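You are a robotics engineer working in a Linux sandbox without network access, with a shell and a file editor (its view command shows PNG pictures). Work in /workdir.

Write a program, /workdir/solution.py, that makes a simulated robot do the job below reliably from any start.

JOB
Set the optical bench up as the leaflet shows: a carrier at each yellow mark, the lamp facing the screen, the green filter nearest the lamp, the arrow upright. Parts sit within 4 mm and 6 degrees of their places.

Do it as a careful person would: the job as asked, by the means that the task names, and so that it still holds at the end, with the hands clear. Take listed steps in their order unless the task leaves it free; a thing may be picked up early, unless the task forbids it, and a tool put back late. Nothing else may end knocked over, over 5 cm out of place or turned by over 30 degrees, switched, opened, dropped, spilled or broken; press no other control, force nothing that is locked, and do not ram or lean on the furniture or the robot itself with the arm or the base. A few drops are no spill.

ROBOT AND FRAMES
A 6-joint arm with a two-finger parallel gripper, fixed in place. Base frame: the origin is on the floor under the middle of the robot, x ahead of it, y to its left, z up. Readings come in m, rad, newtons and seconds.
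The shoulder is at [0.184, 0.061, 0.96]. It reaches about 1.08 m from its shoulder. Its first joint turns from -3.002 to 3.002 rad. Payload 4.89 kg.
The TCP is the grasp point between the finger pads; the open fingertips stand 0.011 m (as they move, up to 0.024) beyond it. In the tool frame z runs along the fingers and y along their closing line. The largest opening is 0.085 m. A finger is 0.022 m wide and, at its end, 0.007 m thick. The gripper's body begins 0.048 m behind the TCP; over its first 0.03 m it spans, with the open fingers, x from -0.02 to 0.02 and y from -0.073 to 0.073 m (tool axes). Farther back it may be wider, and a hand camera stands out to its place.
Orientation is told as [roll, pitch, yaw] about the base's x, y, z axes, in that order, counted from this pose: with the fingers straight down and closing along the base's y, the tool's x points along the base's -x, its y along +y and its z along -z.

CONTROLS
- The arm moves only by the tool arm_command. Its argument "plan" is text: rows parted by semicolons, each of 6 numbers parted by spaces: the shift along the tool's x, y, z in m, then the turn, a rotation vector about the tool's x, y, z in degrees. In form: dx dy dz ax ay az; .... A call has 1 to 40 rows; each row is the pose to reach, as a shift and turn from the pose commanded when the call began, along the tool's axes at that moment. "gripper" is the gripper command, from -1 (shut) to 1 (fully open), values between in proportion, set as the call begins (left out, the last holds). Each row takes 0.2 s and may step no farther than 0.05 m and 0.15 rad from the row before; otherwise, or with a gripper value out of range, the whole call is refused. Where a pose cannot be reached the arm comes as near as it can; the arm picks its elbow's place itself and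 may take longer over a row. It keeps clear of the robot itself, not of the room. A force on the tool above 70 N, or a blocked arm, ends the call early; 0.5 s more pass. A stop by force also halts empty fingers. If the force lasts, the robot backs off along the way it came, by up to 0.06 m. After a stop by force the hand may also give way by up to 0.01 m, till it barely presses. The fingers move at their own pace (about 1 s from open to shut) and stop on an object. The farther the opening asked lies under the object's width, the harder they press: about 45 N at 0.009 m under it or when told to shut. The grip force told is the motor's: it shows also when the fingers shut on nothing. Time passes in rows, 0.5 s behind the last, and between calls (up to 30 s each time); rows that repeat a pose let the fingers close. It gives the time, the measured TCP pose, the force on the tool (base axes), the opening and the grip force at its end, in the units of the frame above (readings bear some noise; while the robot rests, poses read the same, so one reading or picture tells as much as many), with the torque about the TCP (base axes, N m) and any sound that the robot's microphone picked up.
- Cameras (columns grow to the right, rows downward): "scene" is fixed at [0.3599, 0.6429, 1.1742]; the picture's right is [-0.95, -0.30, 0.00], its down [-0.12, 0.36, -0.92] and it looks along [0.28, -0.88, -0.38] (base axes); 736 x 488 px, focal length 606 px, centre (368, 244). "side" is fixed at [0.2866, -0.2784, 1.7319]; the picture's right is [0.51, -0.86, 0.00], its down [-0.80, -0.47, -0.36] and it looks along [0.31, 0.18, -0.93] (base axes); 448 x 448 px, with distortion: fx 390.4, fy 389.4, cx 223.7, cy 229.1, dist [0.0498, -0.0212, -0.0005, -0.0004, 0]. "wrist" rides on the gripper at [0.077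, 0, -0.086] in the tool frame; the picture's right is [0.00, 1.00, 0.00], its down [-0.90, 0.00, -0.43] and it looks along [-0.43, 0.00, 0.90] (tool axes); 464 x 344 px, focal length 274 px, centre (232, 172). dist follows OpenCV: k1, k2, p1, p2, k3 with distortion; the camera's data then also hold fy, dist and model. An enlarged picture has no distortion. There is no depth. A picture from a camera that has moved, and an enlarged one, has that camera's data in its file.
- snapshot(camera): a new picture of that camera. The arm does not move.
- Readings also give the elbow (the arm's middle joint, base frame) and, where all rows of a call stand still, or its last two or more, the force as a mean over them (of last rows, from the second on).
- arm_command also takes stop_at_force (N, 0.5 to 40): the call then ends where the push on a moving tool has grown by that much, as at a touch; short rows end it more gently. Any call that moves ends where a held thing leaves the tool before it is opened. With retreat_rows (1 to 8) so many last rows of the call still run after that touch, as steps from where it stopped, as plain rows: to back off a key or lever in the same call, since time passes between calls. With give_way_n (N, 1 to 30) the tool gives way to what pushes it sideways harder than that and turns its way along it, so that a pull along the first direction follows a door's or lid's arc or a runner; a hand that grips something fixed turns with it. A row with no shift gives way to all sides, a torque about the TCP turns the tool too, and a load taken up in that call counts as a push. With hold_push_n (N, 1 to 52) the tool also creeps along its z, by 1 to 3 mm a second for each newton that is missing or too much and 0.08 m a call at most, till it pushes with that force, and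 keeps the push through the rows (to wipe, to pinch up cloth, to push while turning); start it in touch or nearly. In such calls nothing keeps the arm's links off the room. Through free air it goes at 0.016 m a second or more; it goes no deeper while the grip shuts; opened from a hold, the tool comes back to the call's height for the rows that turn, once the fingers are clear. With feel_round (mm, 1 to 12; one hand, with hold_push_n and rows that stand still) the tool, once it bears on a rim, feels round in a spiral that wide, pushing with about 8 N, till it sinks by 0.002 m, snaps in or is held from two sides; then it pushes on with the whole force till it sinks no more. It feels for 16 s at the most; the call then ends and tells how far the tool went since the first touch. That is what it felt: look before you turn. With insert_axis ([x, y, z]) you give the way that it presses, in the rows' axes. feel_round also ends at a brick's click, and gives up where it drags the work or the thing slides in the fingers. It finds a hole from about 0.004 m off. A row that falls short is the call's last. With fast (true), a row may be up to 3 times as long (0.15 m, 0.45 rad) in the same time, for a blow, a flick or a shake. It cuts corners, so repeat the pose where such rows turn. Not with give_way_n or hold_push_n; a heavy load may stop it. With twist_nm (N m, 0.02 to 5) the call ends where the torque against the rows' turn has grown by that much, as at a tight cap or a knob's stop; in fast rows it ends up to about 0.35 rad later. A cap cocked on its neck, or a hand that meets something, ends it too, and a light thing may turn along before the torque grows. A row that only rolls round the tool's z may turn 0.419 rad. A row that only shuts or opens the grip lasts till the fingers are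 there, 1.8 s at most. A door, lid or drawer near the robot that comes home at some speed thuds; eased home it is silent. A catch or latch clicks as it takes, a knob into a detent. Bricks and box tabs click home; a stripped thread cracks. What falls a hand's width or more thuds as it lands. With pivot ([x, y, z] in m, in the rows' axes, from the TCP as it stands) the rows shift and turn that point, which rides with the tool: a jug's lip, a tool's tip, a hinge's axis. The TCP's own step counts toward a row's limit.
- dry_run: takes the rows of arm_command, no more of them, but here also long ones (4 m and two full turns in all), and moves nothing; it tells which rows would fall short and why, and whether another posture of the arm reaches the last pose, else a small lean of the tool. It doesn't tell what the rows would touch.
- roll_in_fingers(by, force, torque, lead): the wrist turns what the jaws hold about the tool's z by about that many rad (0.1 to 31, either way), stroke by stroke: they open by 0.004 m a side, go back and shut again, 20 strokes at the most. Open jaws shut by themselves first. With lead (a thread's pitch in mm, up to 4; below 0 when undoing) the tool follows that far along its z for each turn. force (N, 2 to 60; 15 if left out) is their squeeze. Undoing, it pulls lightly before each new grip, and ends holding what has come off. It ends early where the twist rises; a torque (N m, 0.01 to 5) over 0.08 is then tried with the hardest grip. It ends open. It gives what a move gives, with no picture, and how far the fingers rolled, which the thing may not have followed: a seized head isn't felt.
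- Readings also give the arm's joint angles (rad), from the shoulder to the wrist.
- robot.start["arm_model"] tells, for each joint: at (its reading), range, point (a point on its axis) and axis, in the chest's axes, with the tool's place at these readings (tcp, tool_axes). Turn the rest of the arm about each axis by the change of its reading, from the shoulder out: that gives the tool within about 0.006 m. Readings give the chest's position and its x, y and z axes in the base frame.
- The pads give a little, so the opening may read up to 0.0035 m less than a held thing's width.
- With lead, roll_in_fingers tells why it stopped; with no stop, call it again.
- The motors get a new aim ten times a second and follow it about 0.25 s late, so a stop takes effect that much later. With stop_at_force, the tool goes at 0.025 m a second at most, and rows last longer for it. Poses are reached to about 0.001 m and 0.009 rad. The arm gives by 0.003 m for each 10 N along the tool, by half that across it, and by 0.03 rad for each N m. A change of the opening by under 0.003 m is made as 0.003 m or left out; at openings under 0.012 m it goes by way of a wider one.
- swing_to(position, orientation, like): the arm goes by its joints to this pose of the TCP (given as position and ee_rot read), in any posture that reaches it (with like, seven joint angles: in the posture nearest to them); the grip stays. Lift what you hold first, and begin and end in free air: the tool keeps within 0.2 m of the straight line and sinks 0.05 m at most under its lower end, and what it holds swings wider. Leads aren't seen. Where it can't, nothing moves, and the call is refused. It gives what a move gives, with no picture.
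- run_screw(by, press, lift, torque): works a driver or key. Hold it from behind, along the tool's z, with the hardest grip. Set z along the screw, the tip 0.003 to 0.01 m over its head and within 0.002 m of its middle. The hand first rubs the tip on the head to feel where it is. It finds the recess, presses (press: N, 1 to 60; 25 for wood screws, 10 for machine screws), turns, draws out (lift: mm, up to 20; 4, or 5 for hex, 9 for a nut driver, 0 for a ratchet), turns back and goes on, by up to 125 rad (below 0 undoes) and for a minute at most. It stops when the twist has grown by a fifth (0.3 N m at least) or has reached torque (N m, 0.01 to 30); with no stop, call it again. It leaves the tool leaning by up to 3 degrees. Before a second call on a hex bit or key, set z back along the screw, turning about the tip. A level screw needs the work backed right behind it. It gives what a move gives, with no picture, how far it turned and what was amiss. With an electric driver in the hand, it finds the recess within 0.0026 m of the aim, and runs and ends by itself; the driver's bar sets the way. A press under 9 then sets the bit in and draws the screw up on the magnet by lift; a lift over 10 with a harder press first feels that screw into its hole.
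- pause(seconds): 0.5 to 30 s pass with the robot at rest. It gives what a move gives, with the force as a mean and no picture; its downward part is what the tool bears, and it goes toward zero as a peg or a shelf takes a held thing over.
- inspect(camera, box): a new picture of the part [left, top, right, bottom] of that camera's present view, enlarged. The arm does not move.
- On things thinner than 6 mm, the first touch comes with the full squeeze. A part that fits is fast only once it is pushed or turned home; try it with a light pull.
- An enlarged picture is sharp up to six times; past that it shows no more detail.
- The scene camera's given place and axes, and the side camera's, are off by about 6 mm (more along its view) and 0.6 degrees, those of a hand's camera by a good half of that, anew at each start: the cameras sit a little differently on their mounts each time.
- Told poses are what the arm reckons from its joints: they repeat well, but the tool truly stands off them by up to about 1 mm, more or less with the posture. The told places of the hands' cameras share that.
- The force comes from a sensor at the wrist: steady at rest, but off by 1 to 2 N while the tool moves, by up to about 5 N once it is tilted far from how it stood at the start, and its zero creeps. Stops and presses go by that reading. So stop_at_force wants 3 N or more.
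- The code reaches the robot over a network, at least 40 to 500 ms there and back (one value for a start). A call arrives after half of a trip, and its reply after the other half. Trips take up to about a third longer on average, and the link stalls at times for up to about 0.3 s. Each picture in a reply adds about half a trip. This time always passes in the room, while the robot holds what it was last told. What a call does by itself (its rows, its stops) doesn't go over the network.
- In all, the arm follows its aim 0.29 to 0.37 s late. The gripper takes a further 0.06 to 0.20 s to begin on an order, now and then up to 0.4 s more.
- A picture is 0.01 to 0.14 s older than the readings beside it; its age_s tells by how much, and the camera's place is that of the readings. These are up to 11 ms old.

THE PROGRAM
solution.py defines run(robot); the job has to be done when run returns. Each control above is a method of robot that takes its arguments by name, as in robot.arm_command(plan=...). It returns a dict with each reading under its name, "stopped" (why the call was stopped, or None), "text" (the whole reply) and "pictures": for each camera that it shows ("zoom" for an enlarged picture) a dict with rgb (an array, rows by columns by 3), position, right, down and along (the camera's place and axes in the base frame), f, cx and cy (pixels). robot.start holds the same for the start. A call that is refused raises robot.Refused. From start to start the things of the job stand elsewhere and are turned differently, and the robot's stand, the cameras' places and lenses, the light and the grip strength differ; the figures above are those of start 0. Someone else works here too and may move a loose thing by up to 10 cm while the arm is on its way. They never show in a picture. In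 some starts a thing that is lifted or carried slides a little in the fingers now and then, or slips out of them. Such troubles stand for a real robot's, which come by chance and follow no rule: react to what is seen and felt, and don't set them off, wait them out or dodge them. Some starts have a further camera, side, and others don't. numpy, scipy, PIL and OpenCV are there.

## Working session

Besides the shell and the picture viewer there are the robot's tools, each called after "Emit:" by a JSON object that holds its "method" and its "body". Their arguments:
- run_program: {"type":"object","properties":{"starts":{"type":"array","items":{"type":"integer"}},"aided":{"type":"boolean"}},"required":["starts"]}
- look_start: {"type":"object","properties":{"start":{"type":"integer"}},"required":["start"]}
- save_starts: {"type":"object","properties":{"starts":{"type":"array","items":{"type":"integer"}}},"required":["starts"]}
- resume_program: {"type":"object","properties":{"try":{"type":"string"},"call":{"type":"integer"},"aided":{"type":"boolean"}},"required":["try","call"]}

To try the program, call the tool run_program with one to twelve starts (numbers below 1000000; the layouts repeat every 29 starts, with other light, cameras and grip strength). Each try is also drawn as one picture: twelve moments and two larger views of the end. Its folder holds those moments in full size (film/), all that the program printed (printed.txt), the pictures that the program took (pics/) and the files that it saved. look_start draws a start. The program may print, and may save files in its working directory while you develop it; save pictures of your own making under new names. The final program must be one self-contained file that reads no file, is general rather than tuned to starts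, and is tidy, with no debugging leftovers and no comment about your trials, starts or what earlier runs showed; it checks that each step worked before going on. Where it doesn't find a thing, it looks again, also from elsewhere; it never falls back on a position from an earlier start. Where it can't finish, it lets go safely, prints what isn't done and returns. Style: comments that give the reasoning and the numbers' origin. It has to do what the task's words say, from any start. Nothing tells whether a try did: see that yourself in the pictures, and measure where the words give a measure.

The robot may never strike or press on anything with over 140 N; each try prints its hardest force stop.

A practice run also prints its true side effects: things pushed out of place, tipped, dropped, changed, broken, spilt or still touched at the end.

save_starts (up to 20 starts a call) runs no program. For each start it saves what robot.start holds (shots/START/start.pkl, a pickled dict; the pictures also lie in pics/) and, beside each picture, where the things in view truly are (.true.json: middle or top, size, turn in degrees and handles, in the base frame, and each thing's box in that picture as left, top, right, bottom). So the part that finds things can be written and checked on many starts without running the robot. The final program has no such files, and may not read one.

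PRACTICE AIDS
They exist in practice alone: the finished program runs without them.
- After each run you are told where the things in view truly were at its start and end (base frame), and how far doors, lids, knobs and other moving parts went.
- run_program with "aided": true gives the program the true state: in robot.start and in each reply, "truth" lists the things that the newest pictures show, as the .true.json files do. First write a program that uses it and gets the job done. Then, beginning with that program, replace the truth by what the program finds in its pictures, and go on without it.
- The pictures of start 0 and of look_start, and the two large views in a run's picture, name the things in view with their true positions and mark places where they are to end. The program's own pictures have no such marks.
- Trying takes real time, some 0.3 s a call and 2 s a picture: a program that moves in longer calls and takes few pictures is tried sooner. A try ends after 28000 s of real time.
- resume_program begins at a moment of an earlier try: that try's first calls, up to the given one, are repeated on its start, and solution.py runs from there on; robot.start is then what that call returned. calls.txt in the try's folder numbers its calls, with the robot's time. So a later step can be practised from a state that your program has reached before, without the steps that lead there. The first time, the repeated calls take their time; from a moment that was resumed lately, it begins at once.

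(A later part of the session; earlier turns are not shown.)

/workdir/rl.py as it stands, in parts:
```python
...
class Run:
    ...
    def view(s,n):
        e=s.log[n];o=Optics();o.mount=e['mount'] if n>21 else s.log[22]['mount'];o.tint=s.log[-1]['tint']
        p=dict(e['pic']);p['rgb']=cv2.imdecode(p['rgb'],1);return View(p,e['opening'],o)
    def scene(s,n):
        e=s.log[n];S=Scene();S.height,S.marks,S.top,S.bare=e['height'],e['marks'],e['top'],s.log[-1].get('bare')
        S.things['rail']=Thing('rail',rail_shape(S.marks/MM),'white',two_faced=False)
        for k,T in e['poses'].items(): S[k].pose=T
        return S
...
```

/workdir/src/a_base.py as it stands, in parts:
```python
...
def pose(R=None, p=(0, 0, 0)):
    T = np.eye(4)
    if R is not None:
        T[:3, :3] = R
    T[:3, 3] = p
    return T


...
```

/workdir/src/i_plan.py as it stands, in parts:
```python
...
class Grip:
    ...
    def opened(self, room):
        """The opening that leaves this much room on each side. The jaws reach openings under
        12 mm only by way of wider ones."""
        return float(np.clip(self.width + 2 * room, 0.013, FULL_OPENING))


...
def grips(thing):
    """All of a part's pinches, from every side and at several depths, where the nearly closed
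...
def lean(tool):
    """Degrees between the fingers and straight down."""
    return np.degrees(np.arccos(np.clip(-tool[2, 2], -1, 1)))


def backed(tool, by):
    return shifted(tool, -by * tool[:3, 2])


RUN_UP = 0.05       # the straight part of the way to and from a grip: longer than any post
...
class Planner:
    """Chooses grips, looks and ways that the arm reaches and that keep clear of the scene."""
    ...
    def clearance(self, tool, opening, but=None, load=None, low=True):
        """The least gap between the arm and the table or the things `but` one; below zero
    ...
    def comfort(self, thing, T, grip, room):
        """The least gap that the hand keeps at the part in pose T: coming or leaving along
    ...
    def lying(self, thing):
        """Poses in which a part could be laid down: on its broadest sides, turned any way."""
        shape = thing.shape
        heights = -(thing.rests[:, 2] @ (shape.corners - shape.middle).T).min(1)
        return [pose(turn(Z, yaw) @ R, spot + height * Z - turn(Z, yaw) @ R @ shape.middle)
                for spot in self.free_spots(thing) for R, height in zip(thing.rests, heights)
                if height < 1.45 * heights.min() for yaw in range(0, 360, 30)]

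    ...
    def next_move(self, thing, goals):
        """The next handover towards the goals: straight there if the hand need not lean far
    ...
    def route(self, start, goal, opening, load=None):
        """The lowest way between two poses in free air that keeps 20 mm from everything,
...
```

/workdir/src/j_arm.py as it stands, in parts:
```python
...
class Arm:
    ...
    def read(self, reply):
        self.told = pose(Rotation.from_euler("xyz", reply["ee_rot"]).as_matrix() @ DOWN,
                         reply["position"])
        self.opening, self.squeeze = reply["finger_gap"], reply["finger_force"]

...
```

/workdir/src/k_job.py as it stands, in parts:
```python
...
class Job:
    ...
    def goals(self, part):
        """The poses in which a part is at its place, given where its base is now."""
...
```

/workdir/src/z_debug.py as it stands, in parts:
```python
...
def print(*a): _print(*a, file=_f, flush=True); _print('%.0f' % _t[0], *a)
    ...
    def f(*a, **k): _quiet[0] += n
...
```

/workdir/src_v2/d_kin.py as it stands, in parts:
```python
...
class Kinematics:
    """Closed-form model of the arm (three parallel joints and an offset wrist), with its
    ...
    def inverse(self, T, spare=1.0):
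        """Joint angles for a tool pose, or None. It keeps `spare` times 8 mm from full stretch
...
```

View /tmp/a.png

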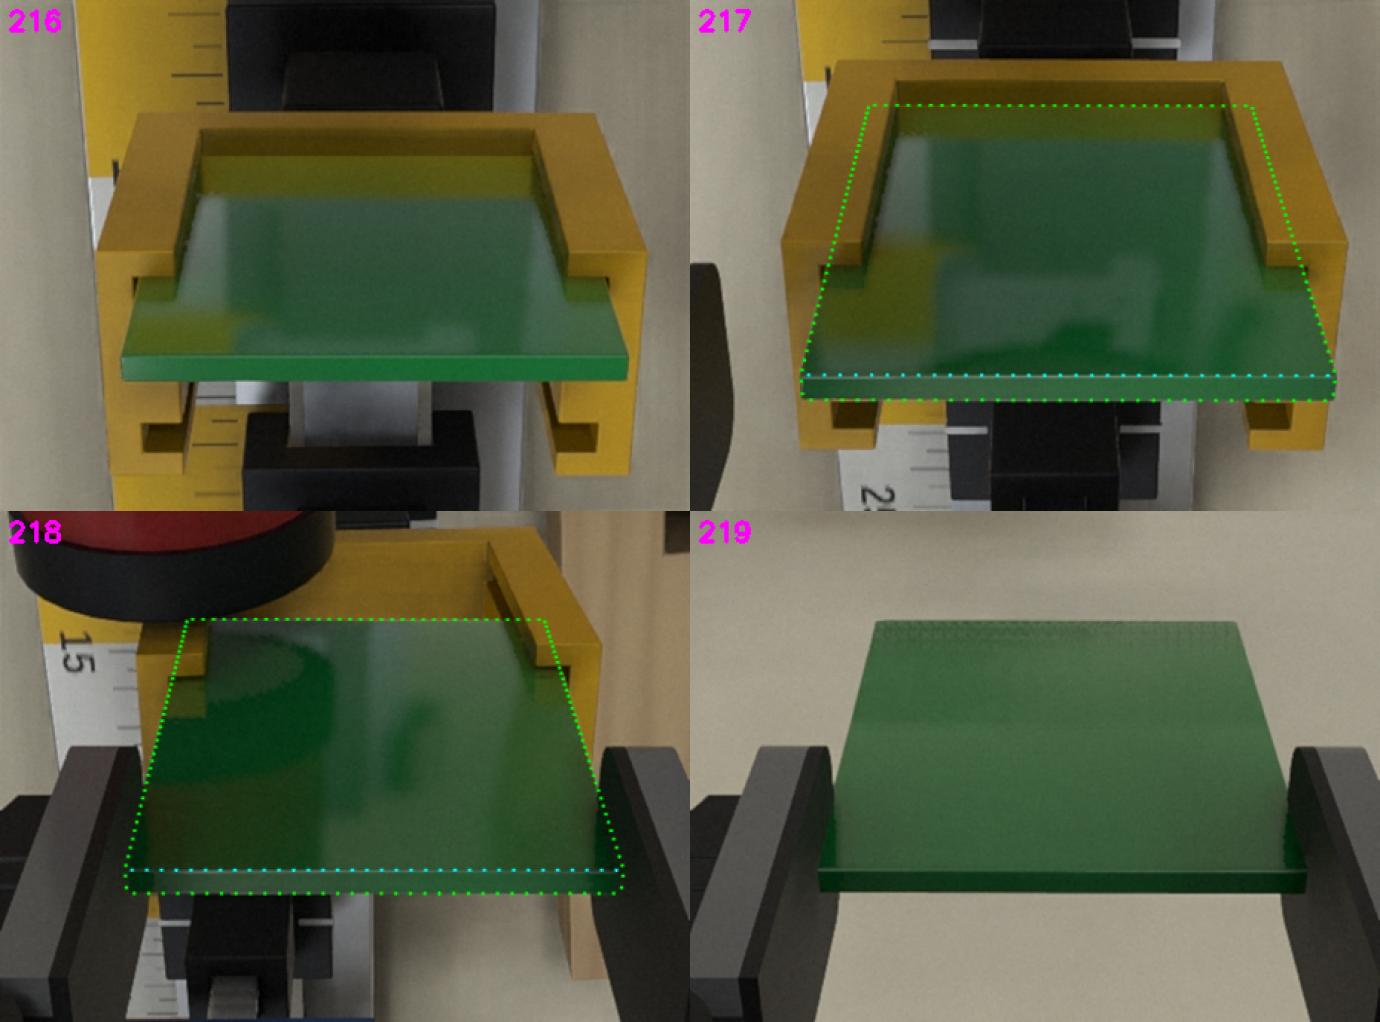

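```bash
cd /workdir; awk '/== lamp/{c++} c==1{print; n++} n>16{exit}' runs/013_start292/log.txt | cut -c1-170; echo =====; awk '/== filter/{c++} c>=1{print; n++} n>62{exit}' runs/013_start313/log.txt | grep -v "frame\|mis " | cut -c1-170; echo ====; grep -n -B8 -A26 "arm was stopped" runs/013_start307/log.txt | cut -c1-170
```

```text
 437.4| 108 == lamp
 446.5| 109   find lamp v98 0.71 ([0.778, 0.0348, 0.7564], 74)
 446.5| 109    fit lamp v98 q 0.83 d [ 0.  0. -0.] [ 0. -0.  0.]
 446.5| 109 == carrier 1
 457.7| 110   find carrier 1 v101 0.67 ([0.5736, -0.2828, 0.7843], 0)
 457.7| 110    fit carrier 1 v101 q 0.87 d [0.  0.  0.1] [-0.   0.2  0. ]
 457.7| 110   mis 0.23 [ 0.3 -0.3  0.8] [0.1 0.2 0.3]
 457.7| 116   plan 3.2 rank 2.7 w 10 lean 8 8 room 0.008 0.008 VIA [ 468.8 -413.5  745.1] [ 77.7 -42.1  99.7]
lamp: no free way
 474.6| 118   find lamp v104 0.71 ([0.7779, 0.0347, 0.7561], 74)
 474.6| 118    fit lamp v104 q 0.82 d [ 0.  0. -0.] [ 0.1 -0.   0. ]
 474.6| 118 == carrier 1
 486.3| 119   find carrier 1 v107 0.65 ([0.5735, -0.2828, 0.7842], 0)
 486.3| 119    fit carrier 1 v107 q 0.83 d [-0. -0. -0.] [-0.1  0.1 -0. ]
 486.3| 119   mis 0.17 [ 0.3 -0.2  0.5] [-0.1  0.4  0.3]
 486.3| 124   plan 3.3 rank 2.7 w 10 lean 9 8 room 0.008 0.008 VIA [ 468.8 -413.5  745.1] [ 77.7 -42.1  99.7]
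lamp: no free way
=====
 827.5| 160 == filter
 838.1| 160   find filter v161 0.61 ([0.9468, -0.5314, 0.7706], 2)
 838.1| 160    fit filter v161 q 0.78 d [-0.3  0.  -0.2] [-0.1  0.7  0.1]
 851.5| 166   plan 3.8 rank 0.6 w 50 lean 42 42 room 0.008 0.008 VIA [808.5 229.9 740.7] [ -2.4   2.4 -83.5]
 862.8| 166    fit filter v165 q 0.90 d [ 0.1 -0.6  0.4] [ 0.1 -0.  -0.1]
 866.4| 166    fit filter v166 q 0.90 d [-0.3  0.  -0. ] [-0.1 -0.   0. ]
 866.4| 166    settle [-0.1  0.1  0.7] [-0.2  0.1  0.1]
 869.4| 166    jaws 41.0 -> 50.0 31N [0.8, -1.1, -3.1]
 872.4| 166    held v167 q 0.86 [ 0.3 -0.5 -0.3] [-0.3 -1.8 -0.2] SLID 0.4 1.9
 884.8| 167    held v168 q 0.86 [ 0.5 -0.5 -0.3] [-0.4 -1.9 -0.2] 
 890.0| 167    STOP stopped in row 16: F [1.3, -1.4, -1.7] []
 891.6| 167    jaws 66.0 -> 66.0 0N [0.7, -1.3, -3.0]
 901.9| 168   find filter v171 0.70 ([0.8345, 0.2331, 0.7416], 90)
 901.9| 168    fit filter v171 q 0.79 d [-0.3 -0.1  0.2] [-0.   0.1  0. ]
 952.5| 170   gone short holder
 952.5| 174   find short holder v185 0.57 ([0.6732, -0.1147, 0.7527], 0)
 968.2| 175   find filter v188 0.80 ([0.8344, 0.2329, 0.7413], 90)
 968.2| 175    fit filter v188 q 0.84 d [ 0. -0. -0.] [0.2 0.1 0. ]
 980.2| 181   NO PLAN
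filter: no grip on the filter is free
 996.6| 182   find filter v194 0.79 ([0.8342, 0.233, 0.7419], 90)
 996.6| 182    fit filter v194 q 0.82 d [-0. -0. -0.] [ 0.1 -0.   0. ]
1009.1| 187   plan 4.7 rank 2.4 w 50 lean 0 0 room 0.008 0.008 VIA [662.1 187.3 742.1] [-71.8  65.2 -65.1]
1020.5| 187    fit filter v198 q 0.87 d [0.2 0.1 0. ] [-0.  0.  0.]
1024.2| 187    fit filter v199 q 0.86 d [-0.1 -0.2  0. ] [-0.   0.  -0.1]
1024.2| 187    settle [ 0.2 -0.2 -0.1] [-0.1  0.1 -0.1]
1027.2| 187    jaws 41.0 -> 50.0 30N [0.2, -0.6, 3.2]
1030.3| 188    held v200 q 0.84 [-0.7 -0.2  1.3] [0.5 1.  0.3] SLID 0.5 1.1
1035.0| 188    held v201 q 0.84 [-0.8 -0.2  1.3] [0.5 0.9 0.2] 
1040.1| 188    STOP stopped in row 16: F [0.4, -0.6, 1.5] []
1041.8| 188    jaws 66.0 -> 66.4 0N [0.3, -0.4, 0.3]
1053.6| 189   find filter v204 0.74 ([0.6894, 0.1899, 0.7416], 90)
1053.6| 189    fit filter v204 q 0.77 d [ 0. -0. -0.] [-0.  0.  0.]
1065.5| 195   plan 4.9 rank 2.4 w 50 lean 0 0 room 0.008 0.008 VIA [662.2 187.  742.1] [-71.9  64.8 -64.8]
1077.6| 195    fit filter v208 q 0.86 d [0.1 0.  0.1] [-0.   0.1  0. ]
1081.4| 195    fit filter v209 q 0.21 d [-0.   0.1 -0. ] [-0.   0.  -0.1]
filter: the filter is no longer where it was
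1095.0| 196   find filter v212 0.75 ([0.6864, 0.1397, 0.7417], 90)
1095.0| 196    fit filter v212 q 0.83 d [ 0. -0. -0.] [-0.  0. -0.]
1157.1| 200   find filter v229 0.84 ([0.6864, 0.1398, 0.7416], 90)
1157.1| 200    fit filter v229 q 0.82 d [ 0. -0. -0.] [-0.  0.  0.]
1169.5| 205   plan 4.8 rank 2.4 w 50 lean 0 0 room 0.008 0.008 VIA [662.2 187.1 742.1] [-71.9  64.6 -65.1]
1179.9| 205    fit filter v233 q 0.86 d [-0.1 -0.  -0.1] [ 0.   0.2 -0.1]
====
145- 519.0| 123   mis 0.20 [-0.5  0.   0.6] [ 0.2 -0.1 -0.3]
146- 519.0| 123   plan 3.0 rank 0.0 w 62 lean 43 38 room 0.008 0.008 direct
147- 526.0| 123    fit lamp v95 q 0.85 d [-0.2 -0.3 -0.3] [-0.1  0.   0. ]
148- 529.8| 123    fit lamp v96 q 0.83 d [-0.   0.  -0.2] [-0.1 -0.  -0.1]
149- 529.8| 123    settle [ 0.1 -0.1 -0.1] [-0.1  0.  -0.1]
150- 532.3| 123    jaws 53.0 -> 62.1 28N [0.8, -0.3, -0.2]
151- 535.4| 125    held v97 q 0.80 [ 0.1 -0.1  0.1] [0.3 0.1 0.1] 
152- 539.7| 125    STOP stopped in row 8: the held thing left the tool; the commanded pose is now the measured one [0.6, -0.2, -0.5] ['heard: thud']
153:lamp: the arm was stopped on its way
154- 541.0| 125    jaws 53.0 -> 53.1 0N [0.4, 0.1, -0.5]
155- 602.6| 126   gone long holder
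156- 602.6| 127   gone aperture
157- 602.6| 127   gone single frame
158- 602.6| 127   gone lens
159- 602.6| 131   find long holder v114 0.43 ([0.7637, 0.0097, 0.7525], 0)
160- 602.6| 136   find aperture v114 0.18 ([0.7644, -0.4498, 0.7719], 1)
161- 602.6| 137   find single frame v114 0.58 ([0.7738, 0.0987, 0.7847], 5)
162- 602.6| 140   find lens v114 0.55 ([0.7558, -0.0802, 0.7922], 1)
163- 602.6| 148   find lamp v114 0.48 ([0.6716, 0.1971, 0.7719], 90)
164- 636.2| 149   find lamp v117 0.70 ([0.6715, 0.1971, 0.7721], 90)
165- 636.2| 149    fit lamp v117 q 0.81 d [ 0.   0.  -0.1] [ 0.  0. -0.]
166- 636.2| 149 == carrier 1
167- 649.1| 150   find carrier 1 v120 0.59 ([0.6564, 0.024, 0.7848], 0)
168- 649.1| 150    fit carrier 1 v120 q 0.82 d [ 0. -0. -0.] [-0.  0.  0.]
169- 649.1| 150   mis 0.15 [-0.3 -0.1  0.4] [ 0.2 -0.3 -0.4]
170- 649.1| 150   plan 5.8 rank 2.0 w 42 lean 45 45 room 0.008 0.008 direct
171- 656.1| 151    fit lamp v121 q 0.78 d [-0.1 -0.  -0.1] [ 0.  -0.1 -0.1]
172- 660.0| 151    fit lamp v122 q 0.85 d [ 0.1 -0.2 -0.2] [-0.2  0.1  0. ]
173- 660.0| 151    settle [-0.2  0.2  0.1] [ 0.  -0.5  0.1]
174- 663.1| 151    jaws 33.4 -> 41.9 34N [0.2, -1.1, 0.1]
175- 666.2| 151    held v123 q 0.83 [ 0.4 -0.2  0.2] [-0.1  0.6  0.1] 
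176- 675.5| 153    held v124 q 0.82 [ 0.1 -0.3  0.7] [-0.   1.   0.4] SLID 0.7 0.7
177- 675.5| 153    fit carrier 1 v124 q 0.67 d [ 0.3 -0.2 -0. ] [0.  0.  0.1]
178- 679.1| 153    held v125 q 0.81 [ 0.1 -0.2  0.6] [-0.1  0.9  0.3] 
179- 679.1| 154    fit carrier 1 v125 q 0.66 d [ 0.  -0.3  0. ] [ 0.  -0.1 -0. ]
```

```bash
cd /workdir; cat > tt.py <<'E'
exec(open('rl.py').read().split("if __name__")[0])
R=Run('runs/013_start292');S=R.scene(102);K=Kinematics(R.log[-1]['start']);P=Planner(K,S)
J=Job.__new__(Job);J.scene=S;l=S['lamp'];g=J.goals(l);m=P.next_move(l,g)
c,gr,r0,goal,r1=m;hov=backed(l.pose@gr.tool,RUN_UP);cur=R.view(101).tool
print(K.inverse(hov),K.inverse(cur),P.clearance(hov,gr.opened(r0),low=False),P.clearance(hov,0.085,low=False),P.clearance(hov,0.085), P.route(cur,hov,0.085) is None,P.route(cur,hov,gr.opened(r0)) is None)
R=Run('runs/013_start313');S=R.scene(192);K=Kinematics(R.log[-1]['start']);P=Planner(K,S)
J.scene=S;f=S['filter'];g=J.goals(f);print(f.rests[:,2])
import collections
for T in P.lying(f)[:12]:
    C=collections.Counter()
    for gr in grips(f):
        for G in g:
            if lean(T@gr.tool)<55 and lean(G@gr.tool)<55:
                C[round(gr.rank,1),K.inverse(T@gr.tool) is not None and P.comfort(f,T,gr,0.004)>0,K.inverse(G@gr.tool) is not None and P.comfort(f,G,gr,0.004)>0]+=1
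    print({k:v for k,v in C.items() if k[1]})
E
python3 tt.py
```

```text
[-0.2216  0.7271  1.4258  2.1169  1.4279 -2.0435] [-0.7848  0.843   0.9755  1.2631  1.4721 -0.3723] 0.018641237636681383 0.012056219484949443 0.012056219484949443 True False
[[ 0.  1.  0.]
 [-0. -1.  0.]]
{}
{}
{}
{}
{}
{}
{}
{}
{}
{}
{}
{}
```

```bash
cd /workdir && wc -l src/*.py && cat mk.sh && cat src/a_base.py src/b_shape.py src/c_hand.py
```

```text
    76 src/a_base.py
   171 src/b_shape.py
    49 src/c_hand.py
    67 src/d_kin.py
   218 src/e_vision.py
   212 src/f_parts.py
   160 src/g_search.py
   288 src/h_scene.py
   282 src/i_plan.py
    88 src/j_arm.py
   370 src/k_job.py
    45 src/x_explore.py
    81 src/z_debug.py
  2107 total
#!/bin/bash
# mk.sh [final]
cd /workdir
if [ "$1" = final ]; then cat src/[a-w]_*.py > solution.py; else cat src/[a-w]_*.py src/z_debug.py > solution.py; fi
python3 -m py_compile solution.py && wc -l solution.py
import collections
import contextlib
import functools
import itertools

import cv2
import numpy as np
from scipy import ndimage
from scipy.spatial import ConvexHull, KDTree
from scipy.spatial.transform import Rotation

MM = 0.001
X, Y, Z = np.eye(3)
# The tool's axes at ee_rot = 0: fingers straight down, closing along the base's y.
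DOWN = np.diag([-1.0, 1.0, -1.0])


# ---------------------------------------------------------------- poses (4 x 4 matrices)

def pose(R=None, p=(0, 0, 0)):
    T = np.eye(4)
    if R is not None:
        T[:3, :3] = R
    T[:3, 3] = p
    return T


def inv(T):
    return pose(T[:3, :3].T, -T[:3, :3].T @ T[:3, 3])


def apply(T, points):
    return points @ T[:3, :3].T + T[:3, 3]


def shifted(T, by):
    """T moved by a vector given in the base frame."""
    return pose(T[:3, :3], T[:3, 3] + by)


def turn(axis, degrees):
    return Rotation.from_rotvec(np.radians(degrees) * np.asarray(axis, float)).as_matrix()


def rotvec(R):
    return Rotation.from_matrix(R).as_rotvec()


def angle(A, B):
    """Degrees between the orientations of two poses."""
    return np.degrees(np.arccos(np.clip((np.sum(A[:3, :3] * B[:3, :3]) - 1) / 2, -1, 1)))


def distance(A, B):
    return np.linalg.norm(A[:3, 3] - B[:3, 3])


def unit(v):
    return v / np.maximum(np.linalg.norm(v, axis=-1, keepdims=True), 1e-12)


def twist(v):
    """The pose of a six-vector: shift, then rotation vector."""
    return pose(Rotation.from_rotvec(v[3:]).as_matrix(), v[:3])


def untwist(T):
    return np.r_[T[:3, 3], rotvec(T[:3, :3])]


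def line(A, B, step, step_degrees=7.0):
    """Evenly spaced poses on the straight way from A (left out) to B."""
    n = int(max(1, np.ceil(distance(A, B) / step - 1e-6), np.ceil(angle(A, B) / step_degrees)))
    whole = untwist(inv(A) @ B)
    return [A @ twist(whole * i / n) for i in range(1, n + 1)]


# ---------------------------------------------------------------- solid shapes

class Piece:
    """A convex solid of one colour, given by its corners in mm."""

    def __init__(self, corners, colour=None):
        self.corners = np.asarray(corners, float) * MM
        self.colour = colour
        self.middle = (self.corners.min(0) + self.corners.max(0)) / 2
        self.radius = np.linalg.norm(self.corners - self.middle, axis=1).max()
        self.hull = ConvexHull(self.corners)
        planes = self.hull.equations
        self.planes = planes[np.unique(planes.round(5) + 0.0, axis=0, return_index=True)[1]]

    def gap(self, points):
        """Distance of points outside the solid (a lower bound); below zero inside."""
        return (points @ self.planes[:, :3].T + self.planes[:, 3]).max(-1)

    def blocks(self, points, eye):
        """Which of the sight lines from the points to the eye pass through the solid."""
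        start = points @ self.planes[:, :3].T + self.planes[:, 3]
        end = self.planes[:, :3] @ eye + self.planes[:, 3]
        with np.errstate(divide="ignore", invalid="ignore"):
            cross = start / (start - end)
        enter = np.where(start > 0, np.where(end > 0, np.inf, cross), 0).max(1)
        leave = np.where((start <= 0) & (end > 0), cross, 1).min(1)
        return enter < leave

    def edges(self):
        """Each edge as its two ends and the normals of its two faces."""
        for i, triangle in enumerate(self.hull.simplices):
            for k, j in enumerate(self.hull.neighbors[i]):
                n1, n2 = self.hull.equations[i, :3], self.hull.equations[j, :3]
                if j > i and n1 @ n2 < 0.9999:
                    a, b = self.corners[np.delete(triangle, k)]
                    yield a, b, n1, n2

    def skin(self, step):
        """Points spread evenly over the faces, with their normals."""
        corners = self.corners[self.hull.simplices]
        sides = corners[:, 1:] - corners[:, :1]
        area = np.linalg.norm(np.cross(sides[:, 0], sides[:, 1]), axis=1) / 2
        k = np.arange(int(area.sum() / step**2) + 1) + 0.5
        face = np.searchsorted(np.cumsum(area), k / len(k) * area.sum())
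        uv = np.outer(k, [0.7549, 0.5698]) % 1      # a low-discrepancy sequence
        uv = np.where(uv.sum(1, keepdims=True) > 1, 1 - uv, uv)
        points = corners[face, 0] + np.einsum("nk,nkd->nd", uv, sides[face])
        return points, self.hull.equations[face, :3]


def block(x, y, z, colour=None):
    """A box; each extent is (from, to), or one number for a half width."""
    spans = [(-s, s) if np.isscalar(s) else s for s in (x, y, z)]
    return Piece(list(itertools.product(*spans)), colour)


def circle(radius, y, height, n=36):
    """Corners of a polygon round an axis along y, sized to straddle the true circle."""
    a = np.arange(n) * 2 * np.pi / n
    r = radius * 2 / (1 + np.cos(np.pi / n))
    return np.column_stack([r * np.cos(a), np.full(n, y), height + r * np.sin(a)])


def drum(profile, height, colour=None):
    """A round solid along y from its (radius, y) profile."""
    return Piece(np.vstack([circle(r, y, height) for r, y in profile]), colour)


def outline(points, normal, closed=True):
    """Lines that are drawn or cut on a face: corners in mm, and the face's normal."""
    points = np.asarray(points, float) * MM
    ends = np.roll(points, -1, 0)
    return [(a, b, normal) for a, b in zip(points, ends)][:None if closed else -1]


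class Shape:
    """Convex pieces and drawn lines, sampled once for the camera and for collision tests.
    `paint` may change the pieces' colours point by point."""

    def __init__(self, pieces, lines=(), paint=None, step=1.5 * MM):
        self.pieces = pieces
        self.corners = np.vstack([p.corners for p in pieces])
        self.planes = np.vstack([p.planes for p in pieces])
        self.splits = np.cumsum([len(p.planes) for p in pieces])[:-1]
        self.low, self.high = self.corners.min(0), self.corners.max(0)
        self.middle = (self.low + self.high) / 2
        self.radius = np.linalg.norm(self.corners - self.middle, axis=1).max()
        edges = [e for p in pieces for e in p.edges()] + [(a, b, n, n) for a, b, n in lines]
        rows = []
        for a, b, n1, n2 in edges:
            n = int(np.ceil(np.linalg.norm(b - a) / step))
            rows += [(a + (b - a) * (i + 0.5) / n, unit(b - a), n1, n2) for i in range(n)]
        points, along, n1, n2 = np.array(rows).transpose(1, 0, 2)
        bend = np.sum(n1 * n2, 1)
        drawn = bend > 0.99999
        # Where pieces join, an edge is real only if the solid round it is not flat or whole.
        side = unit(n1 + n2)
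        ring = [points + 0.2 * MM * (np.cos(a) * side + np.sin(a) * np.cross(along, side))
                for a in (np.arange(16) + 0.5) * np.pi / 8]
        filled = sum(self.gap(r) < 0 for r in ring)
        alone = sum((np.sum((r - points) * n1, 1) < 0) & (np.sum((r - points) * n2, 1) < 0)
                    for r in ring)
        keep = drawn | (filled == alone) | ((filled != 8) & (filled != 16))
        self.points, self.along, self.n1, self.n2 = points[keep], along[keep], n1[keep], n2[keep]
        # The facets of a round face show only where they form its outline.
        self.round, self.drawn = (~drawn & (bend > 0.95))[keep], drawn[keep]

        skins = [p.skin(2 * step) for p in pieces]
        points, normals = (np.vstack(s) for s in zip(*skins))
        colours = np.concatenate([[p.colour or ""] * len(s[0]) for p, s in zip(pieces, skins)])
        if paint:
            colours = paint(points / MM, colours)
        keep = self.gap(points + 0.2 * MM * normals) > 0
        self.skin, self.normals, self.colours = points[keep], normals[keep], colours[keep]
        points = np.vstack([self.corners, self.points])
        self.probes = points[np.unique(np.round(points / (2.5 * MM)), axis=0, return_index=True)[1]]

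    def gap(self, points):
        heights = self.planes[:, :3] @ points.T + self.planes[:, 3:]
        return np.min([part.max(0) for part in np.split(heights, self.splits)], axis=0)

    def outward(self, k, to_eye):
        """For edge points on the outline, the way out of the shape as the eye sees it."""
        across = np.cross(self.along[k], to_eye)
        return unit(across * np.sum(across * (self.n1[k] + self.n2[k]), 1, keepdims=True))

    def showing(self, eye):
        """Which edge points show from an eye in the shape's frame, and how sure each is to
        stand out: 1 against the background, 0.5 if drawn, 0.2 between faces of the shape."""
        own = [(self.pieces, np.eye(4))]
        to_eye = unit(eye - self.points)
        front1, front2 = np.sum(to_eye * self.n1, 1) > 0, np.sum(to_eye * self.n2, 1) > 0
        end_on = np.abs(np.sum(to_eye * self.along, 1)) > 0.97
        k = np.flatnonzero(((front1 != front2) | (front1 & ~self.round)) & ~end_on)
        # Starting 0.4 mm along the sight line keeps a face from hiding its own points.
        k = k[~hidden(self.points[k] + 0.4 * MM * to_eye[k], eye, own)]
        sure = np.where(self.drawn[k], 0.5, 0.2)
        rim = (front1 != front2)[k]
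        beside = self.points[k[rim]] + 0.7 * MM * self.outward(k[rim], to_eye[k[rim]])
        sure[rim] = np.where(hidden(eye + 3 * (beside - eye), eye, own), 0.2, 1)
        return k, sure


def hidden(points, eye, solids):
    """Which points the eye cannot see for the solids, a list of (pieces, pose)."""
    out = np.zeros(len(points), bool)
    for pieces, T in solids:
        local, origin = apply(inv(T), points), apply(inv(T), eye)
        rays = unit(local - origin)
        for piece in pieces:
            to = piece.middle - origin
            near = np.flatnonzero(to @ to - (rays @ to)**2 < piece.radius**2)
            if len(near):
                out[near] |= piece.blocks(local[near], origin)
    return out



FAR = 0.025     # gaps wider than this are not worked out


def separation(a, A, b, B):
    """The gap between two shapes at their poses: a's edges against b, b's corners against a."""
    relative, least = inv(B) @ A, FAR
    if np.linalg.norm(apply(relative, a.middle) - b.middle) < a.radius + b.radius + FAR:
        for shape, points in (b, apply(relative, a.probes)), (a, apply(inv(relative), b.corners)):
            points = points[((points > shape.low - FAR) & (points < shape.high + FAR)).all(1)]
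            if len(points):
                least = min(least, shape.gap(points).min())
    return least

# ---------------------------------------------------------------- the hand

# The hand camera in the tool frame, as built; its true seat is measured at each start.
CAMERA = pose(np.column_stack([Y, unit(np.array([-0.9031, 0, -0.4294])),
                               unit(np.array([-0.4294, 0, 0.9031]))]), (0.0768, 0, -0.086))
FULL_OPENING = 0.085


def fingertip(opening):
    """How far the fingertips stand beyond the TCP. The fingers swing on links 57.5 mm long,
    which gives the stated 11 mm when open and 24 mm when shut."""
    return np.sqrt(0.0575**2 - (0.037 - (FULL_OPENING - opening) / 2)**2) - 0.033


@functools.lru_cache(maxsize=None)
def finger_pieces(opening):
    """Pads, finger bones and links at an opening, in the tool frame."""
    y, z = opening / 2 / MM, fingertip(opening) / MM

    def slab(half_width, section, side):
        return Piece([(x, side * a, b) for x in (-half_width, half_width) for a, b in section])

    knuckle = 55.5 + 6.6 * opening / FULL_OPENING, -64 - 24 * opening / FULL_OPENING
    pieces = []
    for side in (1, -1):
        pieces += [
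            slab(11, [(y, z), (y + 7, z), (y + 7, z - 38), (y, z - 38)], side),
            slab(9, [(y + 7, z - 1), (y + 11, z - 3), (y + 14, z - 38), (y + 7, z - 38)], side),
            slab(14, [(y + 1, z - 38), (y + 14, z - 36), (y + 31, z - 47), (y + 30, z - 57),
                      (y + 1, z - 50)], side),
            slab(20, [(y + 1, z - 42), (y + 11, z - 39), (y + 15, z - 48), (20, -82), (6, -76)],
                 side),
            slab(12, [(y + 19, z - 51), (y + 31, z - 47), (knuckle[0] + 11, knuckle[1]),
                      (knuckle[0] - 6, knuckle[1] - 6)], side)]
    return pieces



@functools.lru_cache(maxsize=None)
def hand_shape(opening_mm):
    """The whole hand: fingers, palm, body, wrist, the camera on its stalk, and a cable box."""
    def column(radius, low, high):
        return Piece([(x, y, z) for x, _, y in circle(radius, 0, 0, 12) for z in (low, high)])

    body = [block(20, 40, (-78, -48)), column(42, -150, -72), column(48, -300, -135),
            block((66, 104), 17, (-120, -79)), block((35, 70), 8, (-140, -105)),
            block((-60, -35), 24, (-122, -76))]
    return Shape(finger_pieces(opening_mm * MM) + body, step=4 * MM)
```

```bash
cd /workdir && cat src/i_plan.py
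```

```text
# ---------------------------------------------------------------- planning grips and ways

class Grip:
    """A way to hold a part: the tool's pose in the part's frame, and the width between the
    pads. `rank` is 0 for the surest pinch, deep between the pads."""

    def __init__(self, tool, point, width, rank):
        self.tool, self.point, self.width, self.rank = tool, point, width, rank

    def opened(self, room):
        """The opening that leaves this much room on each side. The jaws reach openings under
        12 mm only by way of wider ones."""
        return float(np.clip(self.width + 2 * room, 0.013, FULL_OPENING))


def grazing(thing, R, point, width):
    """Tool poses with the axes R for a part that lies flat, so low that a pad can only get
    at it with one corner. That corner goes just over the table, under the pinch's point."""
    for up in thing.rests[:, 2]:
        height = point @ up - (thing.shape.corners @ up).min()
        slope, level, down = up @ R
        if abs(slope) < 0.05 and down < -0.45 and height < 0.011 * abs(level) + 0.006:
            corner = R @ [-0.011 * np.sign(level), 0, fingertip(width)]
            middle = R[:, 2] * fingertip(width)
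            # The more upright the hand, the more of the pad's end reaches the part.
            aim = middle + (corner - middle) * min(1, 2 * abs(level))
            yield pose(R, point - aim - up * ((corner - aim) @ up + 0.9 * height))


@functools.lru_cache(maxsize=None)
def grips(thing):
    """All of a part's pinches, from every side and at several depths, where the nearly closed
    hand is clear of the rest of the part."""
    found = []
    for rank, axis, point, width in thing.pinches:
        hand = hand_shape(round(width / MM) + 4)
        square_on = unit(np.cross(axis, X if abs(axis @ X) < 0.5 else Y))
        for degrees, sign in itertools.product(np.arange(0, 360, 7.5), (1, -1)):
            z = turn(axis, degrees) @ square_on
            R = np.column_stack([np.cross(sign * axis, z), sign * axis, z])
            tools = [(pose(R, point + z * (bite * MM - fingertip(width))), 0.6 * depth)
                     for depth, bite in enumerate((14, 10, 7, 4))]
            tools += [(tool, 2.4) for tool in grazing(thing, R, point, width)]
            found += [Grip(tool, point, width, rank + extra) for tool, extra in tools
                      if separation(hand, tool, thing.shape, np.eye(4)) > 1.2 * MM]
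    return found


def lean(tool):
    """Degrees between the fingers and straight down."""
    return np.degrees(np.arccos(np.clip(-tool[2, 2], -1, 1)))


def backed(tool, by):
    return shifted(tool, -by * tool[:3, 2])


RUN_UP = 0.05       # the straight part of the way to and from a grip: longer than any post
SLACK = 0.3         # the share of its spare reach that the arm keeps on ways between chosen poses


class Planner:
    """Chooses grips, looks and ways that the arm reaches and that keep clear of the scene."""

    def __init__(self, model, scene):
        self.model, self.scene = model, scene

    def clearance(self, tool, opening, but=None, load=None, low=True):
        """The least gap between the arm and the table or the things `but` one; below zero
        where the arm cannot go. `load` is a part with its pose in the tool frame. The table's
        height is known well, so it counts as 2 mm lower. But unless the arm has to be `low`,
        it counts as far higher, for things that have been put on it unseen."""
        q = self.model.inverse(tool, SLACK)
        if q is None:
            return -1
        but = load[0] if load else but
        movers = [(hand_shape(round(opening / MM)), tool)]
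        movers += [(load[0].shape, tool @ load[1])] if load else []
        wrist = self.model.forward(q)[1][1:]        # three housings of 60 mm radius
        least = min([apply(T, shape.corners)[:, 2].min() for shape, T in movers]
                    + [wrist[:, 2].min() - 0.06]) - self.scene.height
        least = least + 0.002 if low else 0.4 * least
        for other in self.scene.others(but):
            if least > 0:
                least = min(least, other.shape.gap(apply(inv(other.pose), wrist)).min() - 0.06,
                            *(separation(*mover, other.shape, other.pose) for mover in movers))
        return min(least, FAR)

    def comfort(self, thing, T, grip, room):
        """The least gap that the hand keeps at the part in pose T: coming or leaving along
        the fingers, `room` open on each side, and closed on it while it is raised."""
        tool, wide, least = T @ grip.tool, grip.opened(room), FAR
        stages = [(tool, grip.width), (tool, wide)]
        stages += [(backed(tool, by), wide) for by in (0.012, 0.027, RUN_UP)]
        stages += [(shifted(tool, by * Z), grip.width) for by in (0.02, RUN_UP)]
        for at, opening in stages:
            least = min(least, self.clearance(at, opening, but=thing))
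            if least < 1.5 * MM or self.model.inverse(at) is None:
                return -1
        hand = hand_shape(round(wide / MM))
        own = min(separation(hand, backed(grip.tool, by), thing.shape, np.eye(4))
                  for by in (0, 0.012, 0.027))
        return least if own > 1.5 * MM else -1

    def way_out(self, thing, T):
        """The direction in which a part is lifted: up its own axis out of a seat, else as
        nearly straight up as what hangs over it allows."""
        if T[2, 2] > 0.99:
            return T[:3, 2]

        def room(way):
            return min(separation(thing.shape, shifted(T, by * way), t.shape, t.pose)
                       for t in self.scene.others(thing) for by in (0.015, 0.03, 0.05, 0.075))

        ways = [Z] + [turn(Z, a) @ turn(X, b) @ Z for b in (25, 50) for a in range(0, 360, 45)]
        return max(ways, key=lambda way: min(room(way), 5 * MM) + MM * way[2])

    def handover(self, thing, start, goals, most_lean, known):
        """The cheapest grip that takes a part from its pose to one of the goals, as (cost,
        grip, room at the start, goal, room at the goal), or None. `known` keeps the checks."""
        def fit(T, grip):
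            """The cost of tight quarters at one end, and the room to open the jaws by."""
            key = T.tobytes(), id(grip)
            if key not in known:
                known[key] = np.inf, None
                for room, cost in (8 * MM, 0), (4 * MM, 0.5):
                    gap = self.comfort(thing, T, grip, room)
                    cost += 2 * max(0, 1 - gap / (5 * MM)) if gap > 0 else np.inf
                    known[key] = min(known[key], (cost, room), key=lambda option: option[0])
                    if cost < 0.5:
                        break
            return known[key]

        options = []
        every = grips(thing)
        tools = np.array([g.tool[:3, :3] for g in every])
        for goal in goals:
            costs = np.array([g.rank for g in every])
            for T in start, goal:
                _, slope, down = (T[2, :3] @ tools).T
                leans = np.degrees(np.arccos(np.clip(-down, -1, 1)))
                costs += np.where(leans < most_lean, (leans / 33)**2 + 8 * slope**2, np.inf)
            options += [(costs[k], every[k], goal) for k in np.flatnonzero(costs < 16)]
        best = None
        for cost, grip, goal in sorted(options, key=lambda option: option[0]):
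            if best and cost >= best[0]:
                break
            if any(self.model.inverse(T @ grip.tool) is None for T in (start, goal)):
                continue
            cost += self.awkwardness(thing, grip, start, goal)
            rooms = []
            for T in start, goal:
                if cost < (best[0] if best else np.inf):
                    extra, room = fit(T, grip)
                    cost, rooms = cost + extra, rooms + [room]
            if cost < (best[0] if best else np.inf):
                best = cost, grip, rooms[0], goal, rooms[1]
        return best

    def awkwardness(self, thing, grip, start, goal):
        """Extra cost for a long turn of the wrist, and for a round part whose post the camera
        would not see: nothing else shows how such a part is turned in the jaws."""
        spin = sum(abs(self.model.inverse(T @ grip.tool)[5]) for T in (start, goal))
        eye = (grip.tool @ CAMERA)[:3, 3]
        blind = thing.shape.round.any() and hidden(
            np.array([[0, 0, 0.008]]) + 0.008 * unit(eye), eye, [(thing.shape.pieces, np.eye(4))])[0]
        return 0.03 * spin + 4 * blind

    def free_spots(self, thing):
        """Places on the bare table for laying a part down: roomy, and at an easy reach."""
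        spots = self.scene.bare
        room = np.min([t.shape.gap(apply(inv(t.pose), spots + 0.015 * Z))
                       for t in self.scene.others(thing)], axis=0)
        room = np.minimum(room, -self.scene.off_table(spots))
        reach = np.linalg.norm((spots - self.model.base)[:, :2], axis=1)
        merit = np.where(room > 0.055, np.minimum(room, 0.11) - 0.15 * np.abs(reach - 0.62) + 1, -1)
        return spots[distinct(np.tile(np.eye(3), (len(spots), 1, 1)), spots, merit, 2, 0.12, 1)]

    def lying(self, thing):
        """Poses in which a part could be laid down: on its broadest sides, turned any way."""
        shape = thing.shape
        heights = -(thing.rests[:, 2] @ (shape.corners - shape.middle).T).min(1)
        return [pose(turn(Z, yaw) @ R, spot + height * Z - turn(Z, yaw) @ R @ shape.middle)
                for spot in self.free_spots(thing) for R, height in zip(thing.rests, heights)
                if height < 1.45 * heights.min() for yaw in range(0, 360, 30)]

    def freed(self, thing):
        """Poses on the bare table in which a part is tilted just as it is now."""
        shape, R = thing.shape, thing.pose[:3, :3]
        height = -((shape.corners - shape.middle) @ R[2]).min()
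        return [pose(turn(Z, yaw) @ R, spot + height * Z - turn(Z, yaw) @ R @ shape.middle)
                for spot in self.free_spots(thing) for yaw in range(0, 360, 45)]

    def next_move(self, thing, goals):
        """The next handover towards the goals: straight there if the hand need not lean far
        for that, else to a place on the table from which it need not, else just out into the
        open, where the part comes to rest as it will."""
        known = {}
        direct = self.handover(thing, thing.pose, goals, 62, known)
        if direct and direct[0] < 8:
            return direct
        best, least = direct, direct[0] - 2 if direct else np.inf
        onward = [(self.handover(thing, T, goals, 55, known), T) for T in self.lying(thing)]
        for second, T in sorted((o for o in onward if o[0]), key=lambda o: o[0][0]):
            first = second[0] < least and self.handover(thing, thing.pose, [T], 62, known)
            if first and max(first[0], second[0]) + 0.2 * first[0] < least:
                best, least = first, max(first[0], second[0]) + 0.2 * first[0]
        return best or self.handover(thing, thing.pose, self.freed(thing), 62, known)

    def raised(self, tool, height):
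        """A tool pose moved up to a height, and drawn in as far as the arm's reach needs."""
        tool = shifted(tool, max(0, height - tool[2, 3]) * Z)
        inward = unit((self.model.base - tool[:3, 3]) * [1, 1, 0])
        for _ in range(30):
            if self.model.inverse(tool, 1.5 * SLACK) is not None:
                return tool
            tool = shifted(tool, 0.01 * inward)
        return None

    def arc(self, A, B):
        """Poses on the way from A to B on which all joints turn evenly, 35 mm apart at most."""
        qa, qb = self.model.inverse(A, SLACK), self.model.inverse(B, SLACK)
        path = [A]
        for share in np.linspace(0, 1, int(np.abs(qb - qa).sum() / 0.02) + 2):
            T = self.model.forward(qa + (qb - qa) * share)[0]
            if distance(T, path[-1]) > 0.022 or angle(T, path[-1]) > 6:
                path.append(T)
        return path[1:] + line(path[-1], B, 0.035)

    def route(self, start, goal, opening, load=None):
        """The lowest way between two poses in free air that keeps 20 mm from everything,
        except near its ends. None if there is none."""
        gap = functools.partial(self.clearance, opening=opening, load=load, low=False)
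        ends = [(T, max(gap(T), 0)) for T in (start, goal)]

        def clear(T):
            need = min([0.02] + [room - MM + 0.25 * distance(T, end) for end, room in ends])
            return need <= 0 or gap(T) >= need

        low, high = sorted([start[2, 3], goal[2, 3]])
        for height in [low, *(high + np.arange(0, 0.25, 0.025))]:
            A, B = self.raised(start, height), self.raised(goal, height)
            if A is None or B is None:
                continue
            # The arm lags its aim and would cut the corners: a repeated pose lets it catch up.
            path = line(start, A, 0.035) + [A] if distance(start, A) > MM else []
            path += self.arc(A, B) + ([B] + line(B, goal, 0.025) if distance(B, goal) > MM else [])
            if all(map(clear, path)):
                return path
        return None

    def looks(self, point, points, n, solids, start, distance_to, spin):
        """n tool poses that show the points round `point` from sides as different as the
        arm's reach and the solids in the way allow, in an order that keeps the way short.
        The wrist is turned by `spin` degrees from its easiest pose."""
        outward = np.degrees(np.arctan2(*(point - self.model.base)[1::-1]))
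        upright = turn(Z, outward + spin) @ DOWN
        sight = unit(CAMERA[:3, :3] @ [0, -0.22, 1])     # through the picture above the fingers
        options = []
        for tilt, around in [(0, 0), *itertools.product((22, 42, 58), range(0, 360, 45))]:
            way = turn(Z, outward + around) @ turn(Y, tilt) @ -Z
            R = Rotation.align_vectors([way], [upright @ sight])[0].as_matrix() @ upright
            for farther in 0, 0.06, 0.12:
                eye = point - (distance_to + farther) * way
                tool = pose(R, eye - R @ CAMERA[:3, 3])
                if (lean(tool) < 62 and self.model.inverse(tool, 2) is not None
                        and self.clearance(tool, FULL_OPENING, low=False) > 0.02):
                    shown = 1 - hidden(points, eye, solids).mean()
                    options.append((tool, way, shown**2 * (1 - 4 * farther - 0.2 * (tilt > 45))))
                    break
        chosen = []
        while options and len(chosen) < n:
            def merit(option):
                apart = min([np.arccos(min(1, option[1] @ c[1])) for c in chosen]
                            or [1 - abs(option[1][2] + 0.75)])
                return min(apart, 1.1) * option[2] - 0.0003 * lean(option[0])

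            chosen.append(options.pop(int(np.argmax([merit(o) for o in options]))))
        return min(itertools.permutations([c[0] for c in chosen]), key=lambda order: sum(
            distance(a, b) for a, b in zip((start, *order), order)))
```

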